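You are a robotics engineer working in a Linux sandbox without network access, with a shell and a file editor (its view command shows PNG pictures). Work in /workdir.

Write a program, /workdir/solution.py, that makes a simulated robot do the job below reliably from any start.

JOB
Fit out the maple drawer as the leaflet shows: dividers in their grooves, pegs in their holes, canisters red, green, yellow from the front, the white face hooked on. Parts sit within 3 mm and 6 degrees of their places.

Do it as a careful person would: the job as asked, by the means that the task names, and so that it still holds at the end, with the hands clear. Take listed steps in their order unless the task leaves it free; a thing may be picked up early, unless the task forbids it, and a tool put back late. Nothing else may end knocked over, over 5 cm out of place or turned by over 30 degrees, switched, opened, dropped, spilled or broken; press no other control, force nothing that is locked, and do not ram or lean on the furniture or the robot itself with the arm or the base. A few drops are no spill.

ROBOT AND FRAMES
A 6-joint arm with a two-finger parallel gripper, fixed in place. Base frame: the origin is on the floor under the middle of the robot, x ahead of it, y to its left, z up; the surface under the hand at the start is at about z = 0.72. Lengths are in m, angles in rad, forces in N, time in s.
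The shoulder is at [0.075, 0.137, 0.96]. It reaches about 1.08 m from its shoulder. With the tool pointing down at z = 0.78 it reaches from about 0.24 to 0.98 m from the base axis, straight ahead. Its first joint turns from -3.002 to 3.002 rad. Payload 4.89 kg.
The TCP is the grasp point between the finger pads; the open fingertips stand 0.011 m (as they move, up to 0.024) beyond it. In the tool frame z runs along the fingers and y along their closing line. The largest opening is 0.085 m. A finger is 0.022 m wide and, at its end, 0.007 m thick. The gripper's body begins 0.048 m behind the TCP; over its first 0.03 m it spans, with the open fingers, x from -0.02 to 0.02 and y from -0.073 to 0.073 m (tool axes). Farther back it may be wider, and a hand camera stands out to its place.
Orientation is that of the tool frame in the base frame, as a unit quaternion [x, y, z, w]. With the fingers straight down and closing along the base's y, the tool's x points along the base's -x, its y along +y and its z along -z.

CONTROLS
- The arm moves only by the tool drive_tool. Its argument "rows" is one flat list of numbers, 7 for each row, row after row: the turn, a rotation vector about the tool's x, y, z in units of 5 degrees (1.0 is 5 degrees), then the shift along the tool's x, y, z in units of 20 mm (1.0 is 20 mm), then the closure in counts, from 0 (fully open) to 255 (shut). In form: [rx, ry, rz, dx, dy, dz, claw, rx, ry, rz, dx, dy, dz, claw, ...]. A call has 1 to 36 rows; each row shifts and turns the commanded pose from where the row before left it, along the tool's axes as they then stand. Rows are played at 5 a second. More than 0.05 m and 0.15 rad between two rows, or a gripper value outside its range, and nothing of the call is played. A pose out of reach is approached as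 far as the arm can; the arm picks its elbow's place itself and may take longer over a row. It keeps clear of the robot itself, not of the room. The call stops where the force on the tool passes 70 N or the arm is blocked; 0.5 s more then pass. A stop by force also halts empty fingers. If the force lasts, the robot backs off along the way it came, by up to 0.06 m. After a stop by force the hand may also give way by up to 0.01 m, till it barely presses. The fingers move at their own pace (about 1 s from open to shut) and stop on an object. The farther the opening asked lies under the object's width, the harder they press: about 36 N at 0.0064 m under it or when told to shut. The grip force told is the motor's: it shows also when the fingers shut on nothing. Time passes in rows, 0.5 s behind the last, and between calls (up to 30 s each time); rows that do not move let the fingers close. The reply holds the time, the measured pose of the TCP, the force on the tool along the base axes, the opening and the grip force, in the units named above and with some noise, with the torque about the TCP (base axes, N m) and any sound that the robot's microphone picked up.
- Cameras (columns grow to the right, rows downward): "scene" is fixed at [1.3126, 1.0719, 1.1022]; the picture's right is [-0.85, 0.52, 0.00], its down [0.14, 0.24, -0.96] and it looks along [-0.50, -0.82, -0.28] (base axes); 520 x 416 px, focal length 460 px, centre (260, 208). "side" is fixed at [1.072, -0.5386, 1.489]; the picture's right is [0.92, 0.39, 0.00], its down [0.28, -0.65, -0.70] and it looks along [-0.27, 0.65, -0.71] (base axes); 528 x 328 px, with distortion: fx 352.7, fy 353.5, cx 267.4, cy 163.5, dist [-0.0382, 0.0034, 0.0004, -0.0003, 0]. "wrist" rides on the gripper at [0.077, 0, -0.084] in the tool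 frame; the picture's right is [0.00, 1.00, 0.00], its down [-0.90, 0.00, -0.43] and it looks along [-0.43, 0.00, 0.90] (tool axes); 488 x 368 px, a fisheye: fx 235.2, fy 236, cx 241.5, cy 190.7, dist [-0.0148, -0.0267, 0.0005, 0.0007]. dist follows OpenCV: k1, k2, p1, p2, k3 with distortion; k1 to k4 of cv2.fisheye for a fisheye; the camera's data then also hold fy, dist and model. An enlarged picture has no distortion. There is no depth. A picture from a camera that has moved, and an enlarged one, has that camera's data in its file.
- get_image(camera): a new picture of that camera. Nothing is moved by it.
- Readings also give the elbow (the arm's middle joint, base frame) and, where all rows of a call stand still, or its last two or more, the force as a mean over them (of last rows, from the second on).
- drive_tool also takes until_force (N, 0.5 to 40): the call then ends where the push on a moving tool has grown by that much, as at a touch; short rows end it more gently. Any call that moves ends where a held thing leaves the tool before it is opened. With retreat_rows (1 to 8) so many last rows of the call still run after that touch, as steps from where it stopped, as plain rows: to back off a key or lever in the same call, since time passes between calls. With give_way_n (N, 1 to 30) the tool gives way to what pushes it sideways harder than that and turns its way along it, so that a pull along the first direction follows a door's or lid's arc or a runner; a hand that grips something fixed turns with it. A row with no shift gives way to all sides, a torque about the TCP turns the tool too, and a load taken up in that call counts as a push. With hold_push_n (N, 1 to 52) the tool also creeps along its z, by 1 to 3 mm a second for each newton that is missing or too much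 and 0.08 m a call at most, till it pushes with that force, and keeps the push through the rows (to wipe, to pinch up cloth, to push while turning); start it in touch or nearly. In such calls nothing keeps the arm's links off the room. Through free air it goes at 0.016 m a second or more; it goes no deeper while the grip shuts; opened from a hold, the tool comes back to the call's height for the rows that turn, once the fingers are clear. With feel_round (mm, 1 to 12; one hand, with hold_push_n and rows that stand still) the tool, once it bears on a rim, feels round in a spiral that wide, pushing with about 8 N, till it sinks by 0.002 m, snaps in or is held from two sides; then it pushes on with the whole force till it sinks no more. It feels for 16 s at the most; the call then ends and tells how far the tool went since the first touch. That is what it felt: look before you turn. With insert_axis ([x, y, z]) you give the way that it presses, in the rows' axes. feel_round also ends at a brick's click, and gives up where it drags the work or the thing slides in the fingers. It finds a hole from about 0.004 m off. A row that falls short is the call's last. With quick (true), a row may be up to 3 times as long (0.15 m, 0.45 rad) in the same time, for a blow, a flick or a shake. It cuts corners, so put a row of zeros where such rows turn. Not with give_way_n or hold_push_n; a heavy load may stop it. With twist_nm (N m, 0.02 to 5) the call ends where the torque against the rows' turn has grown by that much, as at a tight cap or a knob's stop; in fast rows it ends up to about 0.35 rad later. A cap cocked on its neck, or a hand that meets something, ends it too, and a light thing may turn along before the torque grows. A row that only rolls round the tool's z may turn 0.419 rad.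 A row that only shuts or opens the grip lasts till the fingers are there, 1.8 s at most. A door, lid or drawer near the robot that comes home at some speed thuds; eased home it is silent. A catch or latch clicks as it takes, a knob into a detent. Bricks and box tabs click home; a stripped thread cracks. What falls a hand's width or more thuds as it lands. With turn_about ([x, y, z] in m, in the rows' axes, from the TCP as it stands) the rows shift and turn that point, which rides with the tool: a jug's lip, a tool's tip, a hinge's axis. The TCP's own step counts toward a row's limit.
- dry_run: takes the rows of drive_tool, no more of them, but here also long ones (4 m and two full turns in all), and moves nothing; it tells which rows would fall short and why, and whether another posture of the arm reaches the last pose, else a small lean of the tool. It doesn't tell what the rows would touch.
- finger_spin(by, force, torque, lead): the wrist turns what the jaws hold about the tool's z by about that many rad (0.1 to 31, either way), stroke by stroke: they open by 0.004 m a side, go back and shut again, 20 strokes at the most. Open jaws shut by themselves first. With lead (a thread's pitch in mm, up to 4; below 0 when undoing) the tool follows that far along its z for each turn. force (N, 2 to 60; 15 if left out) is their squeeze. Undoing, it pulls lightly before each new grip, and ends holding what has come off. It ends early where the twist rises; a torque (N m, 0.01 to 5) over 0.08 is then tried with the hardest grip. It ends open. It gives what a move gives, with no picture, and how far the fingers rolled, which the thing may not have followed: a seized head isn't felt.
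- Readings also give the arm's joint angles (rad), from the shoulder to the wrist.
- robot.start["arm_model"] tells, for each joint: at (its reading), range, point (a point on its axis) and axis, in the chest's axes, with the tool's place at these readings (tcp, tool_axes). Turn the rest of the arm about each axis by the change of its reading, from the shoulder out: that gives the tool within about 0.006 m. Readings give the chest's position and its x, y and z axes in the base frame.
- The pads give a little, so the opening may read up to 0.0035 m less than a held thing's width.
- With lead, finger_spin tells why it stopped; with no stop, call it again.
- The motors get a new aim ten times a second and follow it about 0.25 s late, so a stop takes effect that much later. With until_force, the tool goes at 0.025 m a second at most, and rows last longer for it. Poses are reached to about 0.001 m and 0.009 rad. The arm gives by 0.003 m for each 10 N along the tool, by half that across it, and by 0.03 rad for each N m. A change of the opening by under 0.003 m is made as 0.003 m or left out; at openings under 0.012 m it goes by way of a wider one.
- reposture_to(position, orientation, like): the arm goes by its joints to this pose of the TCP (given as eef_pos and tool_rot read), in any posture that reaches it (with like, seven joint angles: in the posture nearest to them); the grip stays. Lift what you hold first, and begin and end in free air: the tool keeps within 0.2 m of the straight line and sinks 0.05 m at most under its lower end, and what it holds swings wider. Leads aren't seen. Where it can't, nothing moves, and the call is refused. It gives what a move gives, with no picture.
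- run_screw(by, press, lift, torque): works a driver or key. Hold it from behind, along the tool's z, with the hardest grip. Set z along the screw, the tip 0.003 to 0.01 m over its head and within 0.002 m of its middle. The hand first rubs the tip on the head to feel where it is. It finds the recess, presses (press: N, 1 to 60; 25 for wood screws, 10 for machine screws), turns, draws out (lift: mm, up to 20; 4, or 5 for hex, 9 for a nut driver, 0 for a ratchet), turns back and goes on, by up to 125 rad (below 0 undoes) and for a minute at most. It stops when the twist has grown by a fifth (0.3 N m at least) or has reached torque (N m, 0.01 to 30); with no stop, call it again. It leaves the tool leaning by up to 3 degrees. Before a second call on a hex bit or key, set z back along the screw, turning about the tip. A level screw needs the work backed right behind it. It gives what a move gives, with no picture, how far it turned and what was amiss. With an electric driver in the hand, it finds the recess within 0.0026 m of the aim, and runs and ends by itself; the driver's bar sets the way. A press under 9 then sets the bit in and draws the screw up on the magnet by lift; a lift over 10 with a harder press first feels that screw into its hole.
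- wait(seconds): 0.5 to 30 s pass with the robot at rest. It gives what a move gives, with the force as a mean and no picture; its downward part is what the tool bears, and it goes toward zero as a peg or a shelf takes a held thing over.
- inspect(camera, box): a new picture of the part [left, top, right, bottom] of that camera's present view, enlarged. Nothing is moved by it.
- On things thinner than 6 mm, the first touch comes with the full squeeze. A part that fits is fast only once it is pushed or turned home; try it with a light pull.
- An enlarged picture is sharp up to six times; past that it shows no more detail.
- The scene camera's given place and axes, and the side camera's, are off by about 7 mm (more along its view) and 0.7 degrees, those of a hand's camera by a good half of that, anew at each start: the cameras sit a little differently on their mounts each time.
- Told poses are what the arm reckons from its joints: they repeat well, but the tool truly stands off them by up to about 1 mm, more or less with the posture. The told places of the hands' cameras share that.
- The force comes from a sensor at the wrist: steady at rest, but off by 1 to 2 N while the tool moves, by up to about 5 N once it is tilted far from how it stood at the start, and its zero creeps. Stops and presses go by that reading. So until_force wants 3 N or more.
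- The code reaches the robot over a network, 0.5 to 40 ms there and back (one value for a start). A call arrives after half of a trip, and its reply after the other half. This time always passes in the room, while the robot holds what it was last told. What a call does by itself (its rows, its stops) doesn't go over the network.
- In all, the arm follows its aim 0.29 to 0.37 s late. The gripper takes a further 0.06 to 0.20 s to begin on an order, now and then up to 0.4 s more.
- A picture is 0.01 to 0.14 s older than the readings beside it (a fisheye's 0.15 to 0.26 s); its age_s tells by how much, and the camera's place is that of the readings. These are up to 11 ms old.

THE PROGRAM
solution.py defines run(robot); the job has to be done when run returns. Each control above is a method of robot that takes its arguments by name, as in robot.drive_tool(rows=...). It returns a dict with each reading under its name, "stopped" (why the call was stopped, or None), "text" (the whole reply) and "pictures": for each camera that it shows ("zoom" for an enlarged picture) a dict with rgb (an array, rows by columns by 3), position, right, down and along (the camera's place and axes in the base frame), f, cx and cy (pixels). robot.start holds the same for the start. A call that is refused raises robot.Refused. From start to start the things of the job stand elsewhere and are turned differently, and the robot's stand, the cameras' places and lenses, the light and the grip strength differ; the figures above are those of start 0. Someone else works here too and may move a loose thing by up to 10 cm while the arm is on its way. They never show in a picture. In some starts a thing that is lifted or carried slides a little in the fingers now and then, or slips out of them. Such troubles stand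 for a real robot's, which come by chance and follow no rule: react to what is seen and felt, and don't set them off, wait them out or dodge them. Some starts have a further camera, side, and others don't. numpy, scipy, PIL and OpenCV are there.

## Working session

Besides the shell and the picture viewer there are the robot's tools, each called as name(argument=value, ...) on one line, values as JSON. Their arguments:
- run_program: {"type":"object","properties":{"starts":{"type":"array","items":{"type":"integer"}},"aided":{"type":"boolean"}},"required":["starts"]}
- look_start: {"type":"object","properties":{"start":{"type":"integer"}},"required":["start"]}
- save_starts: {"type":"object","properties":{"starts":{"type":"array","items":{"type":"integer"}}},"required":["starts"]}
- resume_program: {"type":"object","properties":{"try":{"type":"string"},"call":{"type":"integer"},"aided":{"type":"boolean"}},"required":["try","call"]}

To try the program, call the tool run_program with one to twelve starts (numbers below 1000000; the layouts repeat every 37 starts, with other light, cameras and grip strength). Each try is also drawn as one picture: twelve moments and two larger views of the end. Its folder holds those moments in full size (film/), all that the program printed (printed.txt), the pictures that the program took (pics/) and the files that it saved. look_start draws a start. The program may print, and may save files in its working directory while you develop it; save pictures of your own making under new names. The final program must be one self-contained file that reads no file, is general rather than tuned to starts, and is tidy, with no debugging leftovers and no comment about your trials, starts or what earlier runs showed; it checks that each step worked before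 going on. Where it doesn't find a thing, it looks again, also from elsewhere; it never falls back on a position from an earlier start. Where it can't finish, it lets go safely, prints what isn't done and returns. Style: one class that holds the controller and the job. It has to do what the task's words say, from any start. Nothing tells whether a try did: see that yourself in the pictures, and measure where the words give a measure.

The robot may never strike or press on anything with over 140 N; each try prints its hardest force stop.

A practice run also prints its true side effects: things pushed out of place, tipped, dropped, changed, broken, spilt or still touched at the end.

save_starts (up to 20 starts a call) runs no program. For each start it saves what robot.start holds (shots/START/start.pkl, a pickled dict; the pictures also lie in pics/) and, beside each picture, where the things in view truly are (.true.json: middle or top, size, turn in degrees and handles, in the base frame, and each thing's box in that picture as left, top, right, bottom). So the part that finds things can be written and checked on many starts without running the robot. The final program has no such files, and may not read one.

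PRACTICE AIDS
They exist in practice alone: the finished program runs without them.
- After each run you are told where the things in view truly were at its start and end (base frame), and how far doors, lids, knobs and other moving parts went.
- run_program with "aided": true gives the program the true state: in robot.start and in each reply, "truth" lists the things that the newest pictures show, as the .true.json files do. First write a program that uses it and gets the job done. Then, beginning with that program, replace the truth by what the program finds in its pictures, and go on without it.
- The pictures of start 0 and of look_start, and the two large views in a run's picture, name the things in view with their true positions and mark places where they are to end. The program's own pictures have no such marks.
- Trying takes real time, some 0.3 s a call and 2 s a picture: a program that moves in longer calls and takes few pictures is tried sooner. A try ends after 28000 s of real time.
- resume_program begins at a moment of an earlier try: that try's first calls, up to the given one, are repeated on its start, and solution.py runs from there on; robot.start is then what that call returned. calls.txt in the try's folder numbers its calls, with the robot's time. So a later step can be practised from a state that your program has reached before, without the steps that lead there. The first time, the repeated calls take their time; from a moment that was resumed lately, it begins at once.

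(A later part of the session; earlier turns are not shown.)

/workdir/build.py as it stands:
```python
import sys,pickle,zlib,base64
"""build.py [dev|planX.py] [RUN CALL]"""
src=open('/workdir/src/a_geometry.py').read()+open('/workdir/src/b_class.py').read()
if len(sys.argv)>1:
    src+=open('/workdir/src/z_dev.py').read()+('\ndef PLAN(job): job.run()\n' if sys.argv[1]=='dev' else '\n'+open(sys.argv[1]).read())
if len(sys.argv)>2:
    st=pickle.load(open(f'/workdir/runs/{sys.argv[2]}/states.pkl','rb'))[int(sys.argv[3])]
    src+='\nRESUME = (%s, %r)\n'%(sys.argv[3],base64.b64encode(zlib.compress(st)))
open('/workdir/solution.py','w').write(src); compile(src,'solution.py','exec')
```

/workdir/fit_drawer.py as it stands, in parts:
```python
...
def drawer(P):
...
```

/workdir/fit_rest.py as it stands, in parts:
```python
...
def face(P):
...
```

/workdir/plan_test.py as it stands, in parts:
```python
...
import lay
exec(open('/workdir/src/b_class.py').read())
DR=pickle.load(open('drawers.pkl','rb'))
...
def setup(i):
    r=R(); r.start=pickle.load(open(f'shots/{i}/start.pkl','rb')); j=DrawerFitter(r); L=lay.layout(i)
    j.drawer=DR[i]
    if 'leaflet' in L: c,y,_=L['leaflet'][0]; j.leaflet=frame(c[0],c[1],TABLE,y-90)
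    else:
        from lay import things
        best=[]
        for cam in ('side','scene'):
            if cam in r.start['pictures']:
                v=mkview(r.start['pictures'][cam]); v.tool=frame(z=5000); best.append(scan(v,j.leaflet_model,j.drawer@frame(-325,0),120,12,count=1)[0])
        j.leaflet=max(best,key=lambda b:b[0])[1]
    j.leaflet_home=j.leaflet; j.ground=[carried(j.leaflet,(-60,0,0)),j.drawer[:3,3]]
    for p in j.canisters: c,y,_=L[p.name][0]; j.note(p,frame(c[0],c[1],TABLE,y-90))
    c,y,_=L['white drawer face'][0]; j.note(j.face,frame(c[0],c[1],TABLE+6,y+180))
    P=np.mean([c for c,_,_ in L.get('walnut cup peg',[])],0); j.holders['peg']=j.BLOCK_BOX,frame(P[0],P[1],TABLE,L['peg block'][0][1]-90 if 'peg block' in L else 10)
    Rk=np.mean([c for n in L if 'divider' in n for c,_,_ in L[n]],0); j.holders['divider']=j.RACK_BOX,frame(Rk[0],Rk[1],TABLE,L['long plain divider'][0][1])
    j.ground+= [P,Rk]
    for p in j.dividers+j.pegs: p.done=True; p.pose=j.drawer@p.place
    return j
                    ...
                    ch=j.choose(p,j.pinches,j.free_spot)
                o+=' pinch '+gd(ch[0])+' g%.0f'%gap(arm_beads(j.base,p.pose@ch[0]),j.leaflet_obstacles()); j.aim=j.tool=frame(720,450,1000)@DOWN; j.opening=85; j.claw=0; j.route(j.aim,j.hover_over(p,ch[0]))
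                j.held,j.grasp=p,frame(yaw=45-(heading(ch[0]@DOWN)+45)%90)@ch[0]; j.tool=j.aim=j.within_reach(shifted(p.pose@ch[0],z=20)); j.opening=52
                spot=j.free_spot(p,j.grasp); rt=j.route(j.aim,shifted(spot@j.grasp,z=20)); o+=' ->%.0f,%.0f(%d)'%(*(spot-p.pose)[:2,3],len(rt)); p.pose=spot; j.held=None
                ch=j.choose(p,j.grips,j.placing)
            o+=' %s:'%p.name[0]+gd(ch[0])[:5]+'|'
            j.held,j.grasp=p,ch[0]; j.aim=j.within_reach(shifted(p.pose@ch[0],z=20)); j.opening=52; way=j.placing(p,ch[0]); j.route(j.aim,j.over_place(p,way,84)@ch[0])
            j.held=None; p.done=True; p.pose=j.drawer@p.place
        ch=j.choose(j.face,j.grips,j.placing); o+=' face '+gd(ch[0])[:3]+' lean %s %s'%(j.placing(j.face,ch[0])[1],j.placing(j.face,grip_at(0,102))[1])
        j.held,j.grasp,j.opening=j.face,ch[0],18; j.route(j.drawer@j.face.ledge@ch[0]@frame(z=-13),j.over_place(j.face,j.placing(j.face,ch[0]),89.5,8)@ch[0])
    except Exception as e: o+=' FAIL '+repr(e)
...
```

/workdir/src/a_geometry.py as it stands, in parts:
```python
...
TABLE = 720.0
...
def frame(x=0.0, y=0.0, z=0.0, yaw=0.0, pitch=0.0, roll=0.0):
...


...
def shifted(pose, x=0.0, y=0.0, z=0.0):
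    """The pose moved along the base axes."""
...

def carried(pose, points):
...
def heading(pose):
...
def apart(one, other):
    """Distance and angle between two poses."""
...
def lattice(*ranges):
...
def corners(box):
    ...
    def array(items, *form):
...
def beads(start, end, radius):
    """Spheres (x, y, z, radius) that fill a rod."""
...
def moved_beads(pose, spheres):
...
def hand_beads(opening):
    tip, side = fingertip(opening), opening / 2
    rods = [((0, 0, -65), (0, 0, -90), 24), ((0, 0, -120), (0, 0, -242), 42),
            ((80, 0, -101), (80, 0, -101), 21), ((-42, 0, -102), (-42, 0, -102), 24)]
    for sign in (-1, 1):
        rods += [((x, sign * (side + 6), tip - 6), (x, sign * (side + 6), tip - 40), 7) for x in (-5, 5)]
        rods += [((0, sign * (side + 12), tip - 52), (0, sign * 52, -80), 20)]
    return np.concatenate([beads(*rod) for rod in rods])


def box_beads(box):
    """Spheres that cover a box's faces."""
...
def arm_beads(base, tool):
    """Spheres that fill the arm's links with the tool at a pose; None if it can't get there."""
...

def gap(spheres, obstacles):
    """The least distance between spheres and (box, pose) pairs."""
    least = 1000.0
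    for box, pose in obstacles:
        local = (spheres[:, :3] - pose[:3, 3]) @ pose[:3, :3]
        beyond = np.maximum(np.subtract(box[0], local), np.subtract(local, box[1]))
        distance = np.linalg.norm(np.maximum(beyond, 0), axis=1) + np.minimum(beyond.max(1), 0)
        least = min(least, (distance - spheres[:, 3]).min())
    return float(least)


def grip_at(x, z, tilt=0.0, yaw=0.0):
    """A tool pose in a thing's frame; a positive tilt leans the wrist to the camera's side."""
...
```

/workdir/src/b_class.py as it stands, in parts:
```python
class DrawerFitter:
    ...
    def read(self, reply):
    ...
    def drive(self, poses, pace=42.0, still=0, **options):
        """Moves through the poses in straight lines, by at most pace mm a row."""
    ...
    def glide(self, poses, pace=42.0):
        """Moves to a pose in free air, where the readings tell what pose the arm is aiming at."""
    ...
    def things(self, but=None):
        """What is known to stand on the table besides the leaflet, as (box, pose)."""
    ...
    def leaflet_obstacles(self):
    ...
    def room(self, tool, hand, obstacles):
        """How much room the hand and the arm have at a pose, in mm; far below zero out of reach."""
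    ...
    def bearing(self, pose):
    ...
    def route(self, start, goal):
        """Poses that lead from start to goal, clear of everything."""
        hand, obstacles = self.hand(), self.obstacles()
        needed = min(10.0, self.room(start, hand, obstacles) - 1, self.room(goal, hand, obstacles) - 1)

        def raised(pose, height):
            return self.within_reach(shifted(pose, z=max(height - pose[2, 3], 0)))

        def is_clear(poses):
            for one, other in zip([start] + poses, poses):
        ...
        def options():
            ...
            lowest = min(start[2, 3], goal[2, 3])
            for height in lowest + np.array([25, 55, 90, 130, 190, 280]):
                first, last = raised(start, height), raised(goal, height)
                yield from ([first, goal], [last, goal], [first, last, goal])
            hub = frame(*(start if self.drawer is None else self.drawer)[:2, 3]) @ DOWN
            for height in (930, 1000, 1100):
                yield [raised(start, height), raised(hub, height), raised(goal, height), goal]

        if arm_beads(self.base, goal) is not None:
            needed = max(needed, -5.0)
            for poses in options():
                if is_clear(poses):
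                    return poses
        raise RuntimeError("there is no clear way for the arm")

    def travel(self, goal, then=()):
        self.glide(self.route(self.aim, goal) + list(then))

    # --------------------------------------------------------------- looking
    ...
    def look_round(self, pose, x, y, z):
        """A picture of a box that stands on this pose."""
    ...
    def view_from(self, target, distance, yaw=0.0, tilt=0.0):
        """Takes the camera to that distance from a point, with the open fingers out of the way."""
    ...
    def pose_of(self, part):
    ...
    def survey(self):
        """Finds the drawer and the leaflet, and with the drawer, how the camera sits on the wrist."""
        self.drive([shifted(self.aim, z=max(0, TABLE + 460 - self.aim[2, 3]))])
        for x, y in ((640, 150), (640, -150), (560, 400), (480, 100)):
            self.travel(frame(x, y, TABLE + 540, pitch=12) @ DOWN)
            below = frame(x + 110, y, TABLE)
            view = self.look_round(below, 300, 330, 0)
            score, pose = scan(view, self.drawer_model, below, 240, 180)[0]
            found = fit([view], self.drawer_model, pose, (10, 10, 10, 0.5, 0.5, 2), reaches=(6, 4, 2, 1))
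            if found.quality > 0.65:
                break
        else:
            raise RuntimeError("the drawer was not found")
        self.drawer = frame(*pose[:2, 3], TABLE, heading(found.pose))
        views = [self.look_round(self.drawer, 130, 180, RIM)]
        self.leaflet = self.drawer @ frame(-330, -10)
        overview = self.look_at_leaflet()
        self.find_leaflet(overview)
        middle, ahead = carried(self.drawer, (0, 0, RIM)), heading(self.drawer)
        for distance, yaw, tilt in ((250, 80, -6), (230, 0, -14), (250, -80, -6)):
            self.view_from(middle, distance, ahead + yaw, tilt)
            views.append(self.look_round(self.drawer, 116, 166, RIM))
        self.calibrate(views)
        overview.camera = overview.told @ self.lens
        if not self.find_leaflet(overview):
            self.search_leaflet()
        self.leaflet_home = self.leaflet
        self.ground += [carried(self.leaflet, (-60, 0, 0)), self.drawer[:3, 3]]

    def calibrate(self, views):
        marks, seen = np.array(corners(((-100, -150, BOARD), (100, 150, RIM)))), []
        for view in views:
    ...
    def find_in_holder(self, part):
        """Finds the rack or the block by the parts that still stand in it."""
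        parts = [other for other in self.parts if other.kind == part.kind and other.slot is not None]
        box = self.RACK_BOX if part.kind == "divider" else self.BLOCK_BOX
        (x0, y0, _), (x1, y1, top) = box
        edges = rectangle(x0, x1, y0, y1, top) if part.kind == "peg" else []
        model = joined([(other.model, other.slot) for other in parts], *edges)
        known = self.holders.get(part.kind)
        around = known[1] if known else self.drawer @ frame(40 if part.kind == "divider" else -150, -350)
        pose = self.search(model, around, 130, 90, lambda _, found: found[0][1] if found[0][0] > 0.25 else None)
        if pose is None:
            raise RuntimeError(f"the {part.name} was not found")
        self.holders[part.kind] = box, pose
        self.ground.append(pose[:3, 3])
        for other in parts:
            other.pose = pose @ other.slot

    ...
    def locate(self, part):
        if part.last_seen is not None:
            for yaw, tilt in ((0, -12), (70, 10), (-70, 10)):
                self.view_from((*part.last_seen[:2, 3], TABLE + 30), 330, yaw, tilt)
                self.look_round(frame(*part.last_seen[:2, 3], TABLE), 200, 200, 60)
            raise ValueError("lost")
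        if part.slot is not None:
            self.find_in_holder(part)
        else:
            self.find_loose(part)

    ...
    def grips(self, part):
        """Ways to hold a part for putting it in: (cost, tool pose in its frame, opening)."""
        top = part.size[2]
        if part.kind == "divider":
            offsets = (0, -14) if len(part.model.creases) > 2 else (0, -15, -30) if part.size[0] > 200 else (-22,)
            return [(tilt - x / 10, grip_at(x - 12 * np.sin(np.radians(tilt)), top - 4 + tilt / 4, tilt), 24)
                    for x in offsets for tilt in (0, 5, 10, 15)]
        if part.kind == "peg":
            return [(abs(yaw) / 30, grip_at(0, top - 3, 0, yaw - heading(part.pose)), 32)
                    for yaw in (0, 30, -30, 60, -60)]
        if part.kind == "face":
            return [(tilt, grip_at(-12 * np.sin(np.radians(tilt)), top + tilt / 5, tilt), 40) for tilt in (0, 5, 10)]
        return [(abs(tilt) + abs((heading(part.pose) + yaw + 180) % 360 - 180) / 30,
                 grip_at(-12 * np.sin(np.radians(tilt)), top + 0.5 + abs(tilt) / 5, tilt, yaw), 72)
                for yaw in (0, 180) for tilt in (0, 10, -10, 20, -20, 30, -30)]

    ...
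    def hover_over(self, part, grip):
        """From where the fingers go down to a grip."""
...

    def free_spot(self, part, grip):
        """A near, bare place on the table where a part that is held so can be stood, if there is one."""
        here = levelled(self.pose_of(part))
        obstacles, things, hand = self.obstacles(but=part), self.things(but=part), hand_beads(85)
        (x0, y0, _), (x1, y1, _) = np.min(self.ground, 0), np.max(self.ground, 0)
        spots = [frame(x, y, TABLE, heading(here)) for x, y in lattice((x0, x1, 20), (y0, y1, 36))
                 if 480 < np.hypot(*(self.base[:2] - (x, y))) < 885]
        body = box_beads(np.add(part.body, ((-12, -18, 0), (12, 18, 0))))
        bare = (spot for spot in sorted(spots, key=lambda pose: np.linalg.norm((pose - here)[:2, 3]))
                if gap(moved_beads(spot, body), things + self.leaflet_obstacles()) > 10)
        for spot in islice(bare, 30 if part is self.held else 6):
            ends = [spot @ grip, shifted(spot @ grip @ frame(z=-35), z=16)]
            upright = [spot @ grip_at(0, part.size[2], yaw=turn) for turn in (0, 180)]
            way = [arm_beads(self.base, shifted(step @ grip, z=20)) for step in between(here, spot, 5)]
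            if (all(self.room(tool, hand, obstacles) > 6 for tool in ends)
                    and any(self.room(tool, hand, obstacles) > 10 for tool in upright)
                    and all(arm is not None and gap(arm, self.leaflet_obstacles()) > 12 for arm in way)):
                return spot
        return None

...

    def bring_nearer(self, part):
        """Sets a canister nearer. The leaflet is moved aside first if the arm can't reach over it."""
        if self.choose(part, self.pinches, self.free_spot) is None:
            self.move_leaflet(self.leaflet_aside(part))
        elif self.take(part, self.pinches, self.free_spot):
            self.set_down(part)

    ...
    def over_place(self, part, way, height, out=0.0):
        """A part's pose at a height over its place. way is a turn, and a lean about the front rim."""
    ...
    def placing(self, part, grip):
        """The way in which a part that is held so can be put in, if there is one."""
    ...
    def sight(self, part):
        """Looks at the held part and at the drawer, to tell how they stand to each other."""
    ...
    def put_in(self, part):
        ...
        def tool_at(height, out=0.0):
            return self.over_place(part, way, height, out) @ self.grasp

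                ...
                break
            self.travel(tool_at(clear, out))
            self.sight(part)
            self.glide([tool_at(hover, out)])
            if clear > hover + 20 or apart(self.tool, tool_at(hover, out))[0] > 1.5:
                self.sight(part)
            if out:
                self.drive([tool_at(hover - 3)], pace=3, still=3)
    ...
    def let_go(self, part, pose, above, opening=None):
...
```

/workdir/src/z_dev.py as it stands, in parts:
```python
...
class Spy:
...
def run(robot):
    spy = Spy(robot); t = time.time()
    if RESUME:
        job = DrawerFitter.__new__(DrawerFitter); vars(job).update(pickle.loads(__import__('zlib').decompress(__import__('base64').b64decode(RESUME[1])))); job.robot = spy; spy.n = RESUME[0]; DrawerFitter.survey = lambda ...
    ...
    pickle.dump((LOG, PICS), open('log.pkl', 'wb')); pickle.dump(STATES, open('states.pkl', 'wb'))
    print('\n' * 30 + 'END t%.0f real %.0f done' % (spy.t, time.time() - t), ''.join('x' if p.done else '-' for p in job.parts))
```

```bash
cd /workdir && rm -rf src_v2 && cp -r src src_v2 && python3 - <<'E'
import re
a=open('src/a_geometry.py').read(); b=open('src/b_class.py').read(); z=open('src/z_dev.py').read()
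def sub(s,old,new):
    assert s.count(old)==1,(s.count(old),old); return s.replace(old,new)
a=sub(a,'''        rods += [((x, sign * (side + 6), tip - 6), (x, sign * (side + 6), tip - 40), 7) for x in (-5, 5)]
        rods += [((0, sign * (side + 12), tip - 52), (0, sign * 52, -80), 20)]
    return np.concatenate([beads(*rod) for rod in rods])
''','''        rods += [((x, sign * (side + 4), tip - 4), (x, sign * (side + 4), tip - 16), 4) for x in (-7, 0, 7)]
        rods += [((x, sign * (side + 7), tip - 22), (x, sign * (side + 7), tip - 40), 7) for x in (-5, 5)]
        rods += [((0, sign * (side + 12), tip - 52), (0, sign * 52, -80), 20)]
    tips = [(x, sign * (side + y), tip, 0) for x, sign, y in product((-11, 11), (-1, 1), (0, 7))]
    return np.concatenate([beads(*rod) for rod in rods] + [tips])
''')
a=sub(a,'''    least = 1000.0
    for box, pose in obstacles:
        local = (spheres[:, :3] - pose[:3, 3]) @ pose[:3, :3]
        beyond = np.maximum(np.subtract(box[0], local), np.subtract(local, box[1]))
        distance = np.linalg.norm(np.maximum(beyond, 0), axis=1) + np.minimum(beyond.max(1), 0)
        least = min(least, (distance - spheres[:, 3]).min())
    return float(least)
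''','''    if not obstacles:
        return 1000.0
    return float((clearances(spheres[:, :3], obstacles) - spheres[:, 3]).min())
''')
a=sub(a,'''def gap(spheres, obstacles):''','''def clearances(points, obstacles):
    """How far each point is from the nearest of the (box, pose) pairs; below zero inside one."""
    boxes, poses = (np.array(column, float) for column in zip(*obstacles))
    local = (points - poses[:, None, :3, 3]) @ poses[:, :3, :3]
    x, y, z = np.moveaxis(np.maximum(boxes[:, :1] - local, local - boxes[:, 1:]), -1, 0)
    outside = np.sqrt(np.maximum(x, 0) ** 2 + np.maximum(y, 0) ** 2 + np.maximum(z, 0) ** 2)
    return (outside + np.minimum(np.maximum(np.maximum(x, y), z), 0)).min(0)


def gap(spheres, obstacles):''')
b=sub(b,'''            return [(tilt - x / 10, grip_at(x - 12 * np.sin(np.radians(tilt)), top - 4 + tilt / 4, tilt), 24)
                    for x in offsets for tilt in (0, 5, 10, 15)]''','''            return [(tilt + (2 * rise - x) / 8,
                     grip_at(x - 12 * np.sin(np.radians(tilt)), top - 4 + rise + tilt / 4, tilt), 20)
                    for x, tilt, rise in product(offsets, (0, 5, 10, 15), (0, 5, 10, 14, 17))]''')
b=sub(b,'''            self.travel(tool_at(clear, out))
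            self.sight(part)
            self.glide([tool_at(hover, out)])
            if clear > hover + 20 or apart(self.tool, tool_at(hover, out))[0] > 1.5:
                self.sight(part)
''','''            # A divider's end shows best beyond the rim, against the table.
            aside = frame(-34 * (part.kind == "divider"))
            self.travel(self.over_place(part, way, clear, out) @ aside @ self.grasp)
            self.sight(part)
            self.glide([tool_at(hover, out)])
            if clear > hover + 20:
                self.sight(part)
''')
old=b[b.index('    def free_spot('):b.index('    def bring_nearer(')]
new='''    def bare_spots(self, part, here, grip):
        """Poses on the table, the nearest first, in which a part that is held so can be left."""
        obstacles, hand = self.obstacles(but=part), hand_beads(85)
        around = self.things(but=part) + self.leaflet_obstacles()
        (x0, y0, _), (x1, y1, _) = np.min(self.ground, 0), np.max(self.ground, 0)
        points = np.array(lattice((x0, x1, 24), (y0, y1, 48), (TABLE + 10, TABLE + 10, 1)))
        radii = np.hypot(*(points - self.base)[:, :2].T)
        points = points[(radii > 430) & (radii < 885) & (clearances(points, around) > 45)]
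        body = box_beads(np.add(part.body, ((-20, -28, 0), (20, 28, 0))))
        for x, y, _ in sorted(points, key=lambda point: np.hypot(*(point - here[:3, 3])[:2])):
            swing = self.bearing(frame(x, y)) - self.bearing(here)
            for turn in (0, swing):
                spot = frame(x, y, TABLE, heading(here) + turn)
                ends = [spot @ grip, shifted(spot @ grip @ frame(z=-35), z=16)]
                upright = [spot @ grip_at(0, part.size[2], yaw=yaw) for yaw in (0, 180)]
                if (gap(moved_beads(spot, body), around) > 0
                        and all(self.room(tool, hand, obstacles) > 6 for tool in ends)
                        and any(self.room(tool, hand, obstacles) > 10 for tool in upright)):
                    yield spot

    def free_spot(self, part, grip):
        return next(self.bare_spots(part, part.pose, grip), None)

    def set_down(self, part):
        """Stands the held part on the table, or else back where it was taken."""
        for spot in [*islice(self.bare_spots(part, self.pose_of(part), self.grasp), 0, 60, 3), part.pose]:
            path = self.route(self.aim, shifted(spot @ self.grasp, z=20))
            if path:
                self.glide(path)
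                self.drive([shifted(spot @ self.grasp, z=-3)], pace=3, until_force=4)
                self.let_go(part, spot, shifted(self.aim @ frame(z=-35), z=16), opening=85)
                return
        raise RuntimeError(f"there is no place to leave the {part.name}")

'''
b=b.replace(old,new)
b=sub(b,'''        """Poses that lead from start to goal, clear of everything."""''','''        """Poses that lead from start to goal, clear of everything; None if none are found."""''')
b=sub(b,'''        if arm_beads(self.base, goal) is not None:
            needed = max(needed, -5.0)
            for poses in options():
                if is_clear(poses):
                    return poses
        raise RuntimeError("there is no clear way for the arm")

    def travel(self, goal, then=()):
        self.glide(self.route(self.aim, goal) + list(then))
''','''        if arm_beads(self.base, goal) is None:
            return None
        needed = max(needed, -5.0)
        return next(filter(is_clear, options()), None)

    def travel(self, goal):
        path = self.route(self.aim, goal)
        if path is None:
            raise RuntimeError("there is no clear way for the arm")
        self.glide(path)
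''')
b=sub(b,'''        self.ground.append(pose[:3, 3])
        for other in parts:''','''        self.ground += list(carried(pose, corners(box)))
        for other in parts:''')
b=sub(b,'''        self.ground += [carried(self.leaflet, (-60, 0, 0)), self.drawer[:3, 3]]
''','''        self.ground += [carried(self.leaflet, (-60, 0, 0)), self.drawer[:3, 3]]
        for part in (self.face, self.pegs[0], self.dividers[0]):
            self.locate(part)
''')
b=sub(b,'''        if part.last_seen is not None:
            for yaw, tilt in ((0, -12), (70, 10), (-70, 10)):
                self.view_from((*part.last_seen[:2, 3], TABLE + 30), 330, yaw, tilt)
                self.look_round(frame(*part.last_seen[:2, 3], TABLE), 200, 200, 60)
            raise ValueError("lost")
''','''        if part.last_seen is not None:
            for yaw, tilt in ((0, -28), (70, 8), (0, 8), (-70, 8)):
                self.view_from((*part.last_seen[:2, 3], TABLE + 30), 300, self.bearing(part.last_seen) + yaw, tilt)
                self.look_round(frame(*part.last_seen[:2, 3], TABLE), 170, 170, 60)
            raise ValueError("lost")
''')
z=sub(z,'''    spy = Spy(robot); t = time.time()
''','''    import sys; out = sys.stdout; sys.stdout = open('dev.txt', 'w', buffering=1)
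    spy = Spy(robot); t = time.time()
''')
z=sub(z,'''    print('\\n' * 30 + 'END t%.0f''','''    sys.stdout.close(); sys.stdout = out; print(*[l[:110] for l in open('dev.txt') if l[0] not in ' >S' and not l.startswith('TRUTH')][-6:], sep='')
    print('END t%.0f''')
open('src/a_geometry.py','w').write(a); open('src/b_class.py','w').write(b); open('src/z_dev.py','w').write(z)
p=open('plan_test.py').read()
p=p.replace("spot=j.free_spot(p,j.grasp); rt=j.route(j.aim,shifted(spot@j.grasp,z=20));","spot,rt=next((s,r) for s in islice(j.bare_spots(p,j.pose_of(p),j.grasp),0,60,3) if (r:=j.route(j.aim,shifted(s@j.grasp,z=20))));")
p=p.replace("j.route(j.aim,j.hover_over(p,ch[0]))","len(j.route(j.aim,j.hover_over(p,ch[0])))").replace("j.route(j.aim,j.over_place(p,way,84)@ch[0])","len(j.route(j.aim,j.over_place(p,way,84)@ch[0]))").replace("j.route(j.drawer@j.face.ledge@ch[0]@frame(z=-13),j.over_place(j.face,j.placing(j.face,ch[0]),89.5,8)@ch[0])","len(j.route(j.drawer@j.face.ledge@ch[0]@frame(z=-13),j.over_place(j.face,j.placing(j.face,ch[0]),89.5,8)@ch[0]))")
p=p.replace("j.ground+= [P,Rk]","j.ground+= [q for k in ('peg','divider') for q in carried(j.holders[k][1],corners(j.holders[k][0]))]")
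open('plan_test.py','w').write(p)
E
sed -i 's#grep -v .^\$. runs/\$1/printed.txt#cat $(ls runs/$1/dev.txt runs/$1/printed.txt 2>/dev/null | head -1)#' lg.sh; cat lg.sh; nproc; python3 t8.py | grep -A3 019_; seq 0 36 | OMP_NUM_THREADS=1 timeout 550 xargs -P 4 -n 1 python3 plan_test.py | sort -n | cut -c1-210
```

```text
#!/bin/bash
# lg.sh RUN [from] [to] : compact log
cat $(ls runs/$1/dev.txt runs/$1/printed.txt 2>/dev/null | head -1) | grep -v '^    \(fit\|scan\)' | sed -e 's/stopped in row \([0-9]*\): the force on the tool changed.*/STOP row \1/' -e 's/  */ /g' | cut -c1-190 | sed -n "${2:-1},${3:-1000}p"
2
019_start9 (93.82 -201.44 6.02 | -3.62 -0.01 0.00) (908.38 28.61 725.57 | -3.61 0.00 0.00)
  0.0 x0 arm 91 drawer -6 all -6 [-6, 2, 19] (0, 0)
  1.2 x0 arm 93 drawer -3 all -3 [-3, 5, 21] (0, 0)
  1.9 x-15 arm 103 drawer -7 all -7 [-7, 1, 18] (0, 0)
--
019_start10 (79.04 -210.59 6.00 | -7.72 0.01 0.00) (943.16 -130.40 725.97 | -7.67 0.00 0.00)
  0.0 x0 arm 54 drawer 2 all 2 [2, 10, 27] (0, 0)
  1.2 x0 arm 56 drawer 4 all 4 [4, 12, 29] (0, 0)
  1.9 x-15 arm 66 drawer 0 all 0 [0, 8, 25] (0, 0)
--
019_start1 (90.58 -211.22 5.97 | 1.09 0.01 -0.01) (856.28 18.29 725.83 | 1.14 0.00 0.00)
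  0.0 x0 arm 117 drawer 3 all 3 [3, 10, 28] (0, 0)
  1.2 x0 arm 119 drawer 5 all 5 [5, 13, 30] (0, 0)
  1.9 x-15 arm 126 drawer 3 all 3 [3, 10, 28] (0, 0)
--
019_start2 (32.94 -207.65 5.94 | 11.39 0.03 -0.02) (897.49 -128.16 725.25 | 11.27 0.00 0.00)
  0.0 x0 arm 80 drawer -0 all -0 [0, 7, 24] (0, 0)
  1.2 x0 arm 83 drawer 2 all 2 [2, 10, 26] (0, 0)
  1.9 x-15 arm 82 drawer 2 all 2 [2, 10, 27] (0, 0)
--
019_start13 (72.83 -209.96 6.02 | 4.30 -0.04 -0.00) (886.94 18.72 725.69 | 4.14 0.00 0.00)
  0.0 x0 arm 119 drawer 1 all 1 [1, 9, 26] (0, 0)
  1.2 x0 arm 121 drawer 4 all 4 [4, 12, 29] (0, 0)
  1.9 x-15 arm 122 drawer 2 all 2 [2, 10, 27] (0, 0)
 0 r:t20 a| g:t0 a0| LEAF(0 -280 y0) pinch t50 a24 x15 g59 ->-226,-18(1) y:t0 a0| face t0  lean 4 4 1s
 1 r:t30 a| g:t0 a0| LEAF(0 -280 y0) pinch t50 a12 x8 g86 ->-252,18(1) y:t0 a0| face t0  lean 0 0 1s
 2 r:t10 a| g:t0 a0| pinch t35 a0 x0 g13 ->-146,-3(1) y:t0 a0| face t0  lean 10 10 0s
 3 r:t10 a| g:t0 a0| LEAF(0 -320 y0) pinch t50 a0 x0 g50 ->-161,-35(1) y:t0 a0| face t0  lean 6 6 1s
 4 r:t0 a0| g:t0 a0| pinch t43 a24 x15 g17 ->-411,-719(3) y:t0 a0| face t0  lean 0 0 1s
 5 r:t0 a0| g:t0 a0| y:t20 a| face t0  lean 0 0 1s
 6 r:t0 a0| g:t0 a0| pinch t35 a0 x15 g30 ->-166,73(3) y:t0 a0| face t0  lean 0 0 1s
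 7 r:t0 a0| g:t0 a0| y:t10 a| face t0  lean 0 0 1s
 8 r:t10 a| g:t0 a0| LEAF(0 -280 y0) pinch t35 a-0 x0 g25 ->-199,6(1) y:t0 a0| face t0  lean 0 0 1s
 9 pinch t35 a0 x0 g37 ->-179,-603(3) r:t0 a0| g:t0 a0| LEAF(0 -280 y0) pinch t50 a0 x0 g28 ->-185,-59(1) y:t0 a0| face t0  lean 2 2 2s
10 r:t10 a| g:t0 a0| pinch t35 a12 x15 g15 ->-148,-12(1) y:t0 a0| face t0  lean 8 8 0s
11 r:t20 a| g:t0 a0| LEAF(0 -280 y0) pinch t50 a12 x8 g76 ->-202,0(1) y:t0 a0| face t0  lean 10 10 1s
12 r:t0 a0| g:t0 a0| y:t10 a| face t0  lean 0 0 1s
13 pinch t15 a0 x0 g36 ->-251,12(3) r:t0 a0| g:t0 a0| LEAF(0 -280 y0) pinch t43 a12 x0 g35 ->-227,5(1) y:t0 a0| face t0  lean 2 4 1s
14 r:t10 a| g:t0 a0| LEAF(-30 -240 y0) pinch t35 a-24 x0 g28 ->-177,-3(1) y:t0 a0| face t0  lean 0 0 1s
15 r:t10 a| g:t0 a0| LEAF(0 -280 y0) pinch t43 a12 x0 g67 ->-186,-25(1) y:t0 a0| face t0  lean 0 0 2s
16 r:t20 a| g:t0 a0| LEAF(-30 -280 y0) pinch t50 a24 x0 g39 ->-233,0(1) y:t0 a0| face t0  lean 0 0 1s
17 r:t0 a0| g:t0 a0| y:t20 a| face t0  lean 0 0 1s
18 r:t0 a0| g:t0 a0| y:t10 a| face t0  lean 0 0 0s
19 r:t10 a| g:t0 a0| LEAF(0 -200 y0) pinch t43 a0 x0 g47 ->-182,-15(1) y:t0 a0| face t0  lean 8 8 1s
20 r:t10 a| g:t0 a0| pinch t43 a0 x15 g14 ->-142,-51(1) y:t0 a0| face t0  lean 2 2 1s
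21 r:t0 a0| g:t0 a0| y:t30 a| face t0  lean 0 0 0s
22 r:t10 a| g:t0 a0| pinch t35 a0 x15 g17 ->-162,2(1) y:t0 a0| face t0  lean 2 2 1s
23 r:t0 a0| g:t0 a0| y:t30 a| face t0  lean 4 4 0s
24 r:t0 a0| g:t0 a0| y:t20 a| face t0  lean 0 0 0s
25 r:t0 a0| g:t0 a0| pinch t35 a12 x0 g16 ->-113,-17(1) y:t0 a0| face t0  lean 0 0 0s
26 r:t0 a0| g:t0 a0| pinch t15 a-0 x0 g71 ->-64,-3(1) y:t0 a0| face t0  lean 0 0 0s
27 r:t30 a| g:t0 a0| pinch t43 a12 x8 g13 ->-489,3(3) y:t0 a0| face t0  lean 0 0 3s
28 r:t0 a0| g:t0 a0| pinch t35 a0 x15 g45 ->-277,0(1) y:t0 a0| face t0  lean 0 0 1s
29 r:t0 a0| g:t0 a0| pinch t35 a12 x0 g23 ->-130,-17(1) y:t0 a0| face t0  lean 2 2 0s
30 r:t10 a| g:t0 a0| pinch t25 a-24 x0 g23 ->-142,-4(1) y:t0 a0| face t0  lean 0 0 1s
31 r:t10 a| g:t0 a0| y:t30 a| face t0  lean 0 0 0s
32 r:t10 a| g:t0 a0| pinch t43 a0 x0 g13 ->-187,0(1) y:t0 a0| face t0  lean 0 0 0s
33 r:t0 a0| g:t0 a0| y:t30 a| face t0  lean 0 0 0s
34 r:t20 a| g:t0 a0| LEAF(-80 -320 y0) pinch t50 a24 x8 g74 ->-179,-39(1) y:t0 a0| face t0  lean 8 10 2s
35 r:t0 a0| g:t0 a0| y:t10 a| face t0  lean 0 0 0s
36 r:t30 a| g:t0 a0| LEAF(0 -360 y0) pinch t43 a-24 x0 g58 ->-231,7(2) y:t0 a0| face t0  lean 6 6 2s
```

```bash
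cd /workdir && python3 build.py dev
```

```text
(no output)
```

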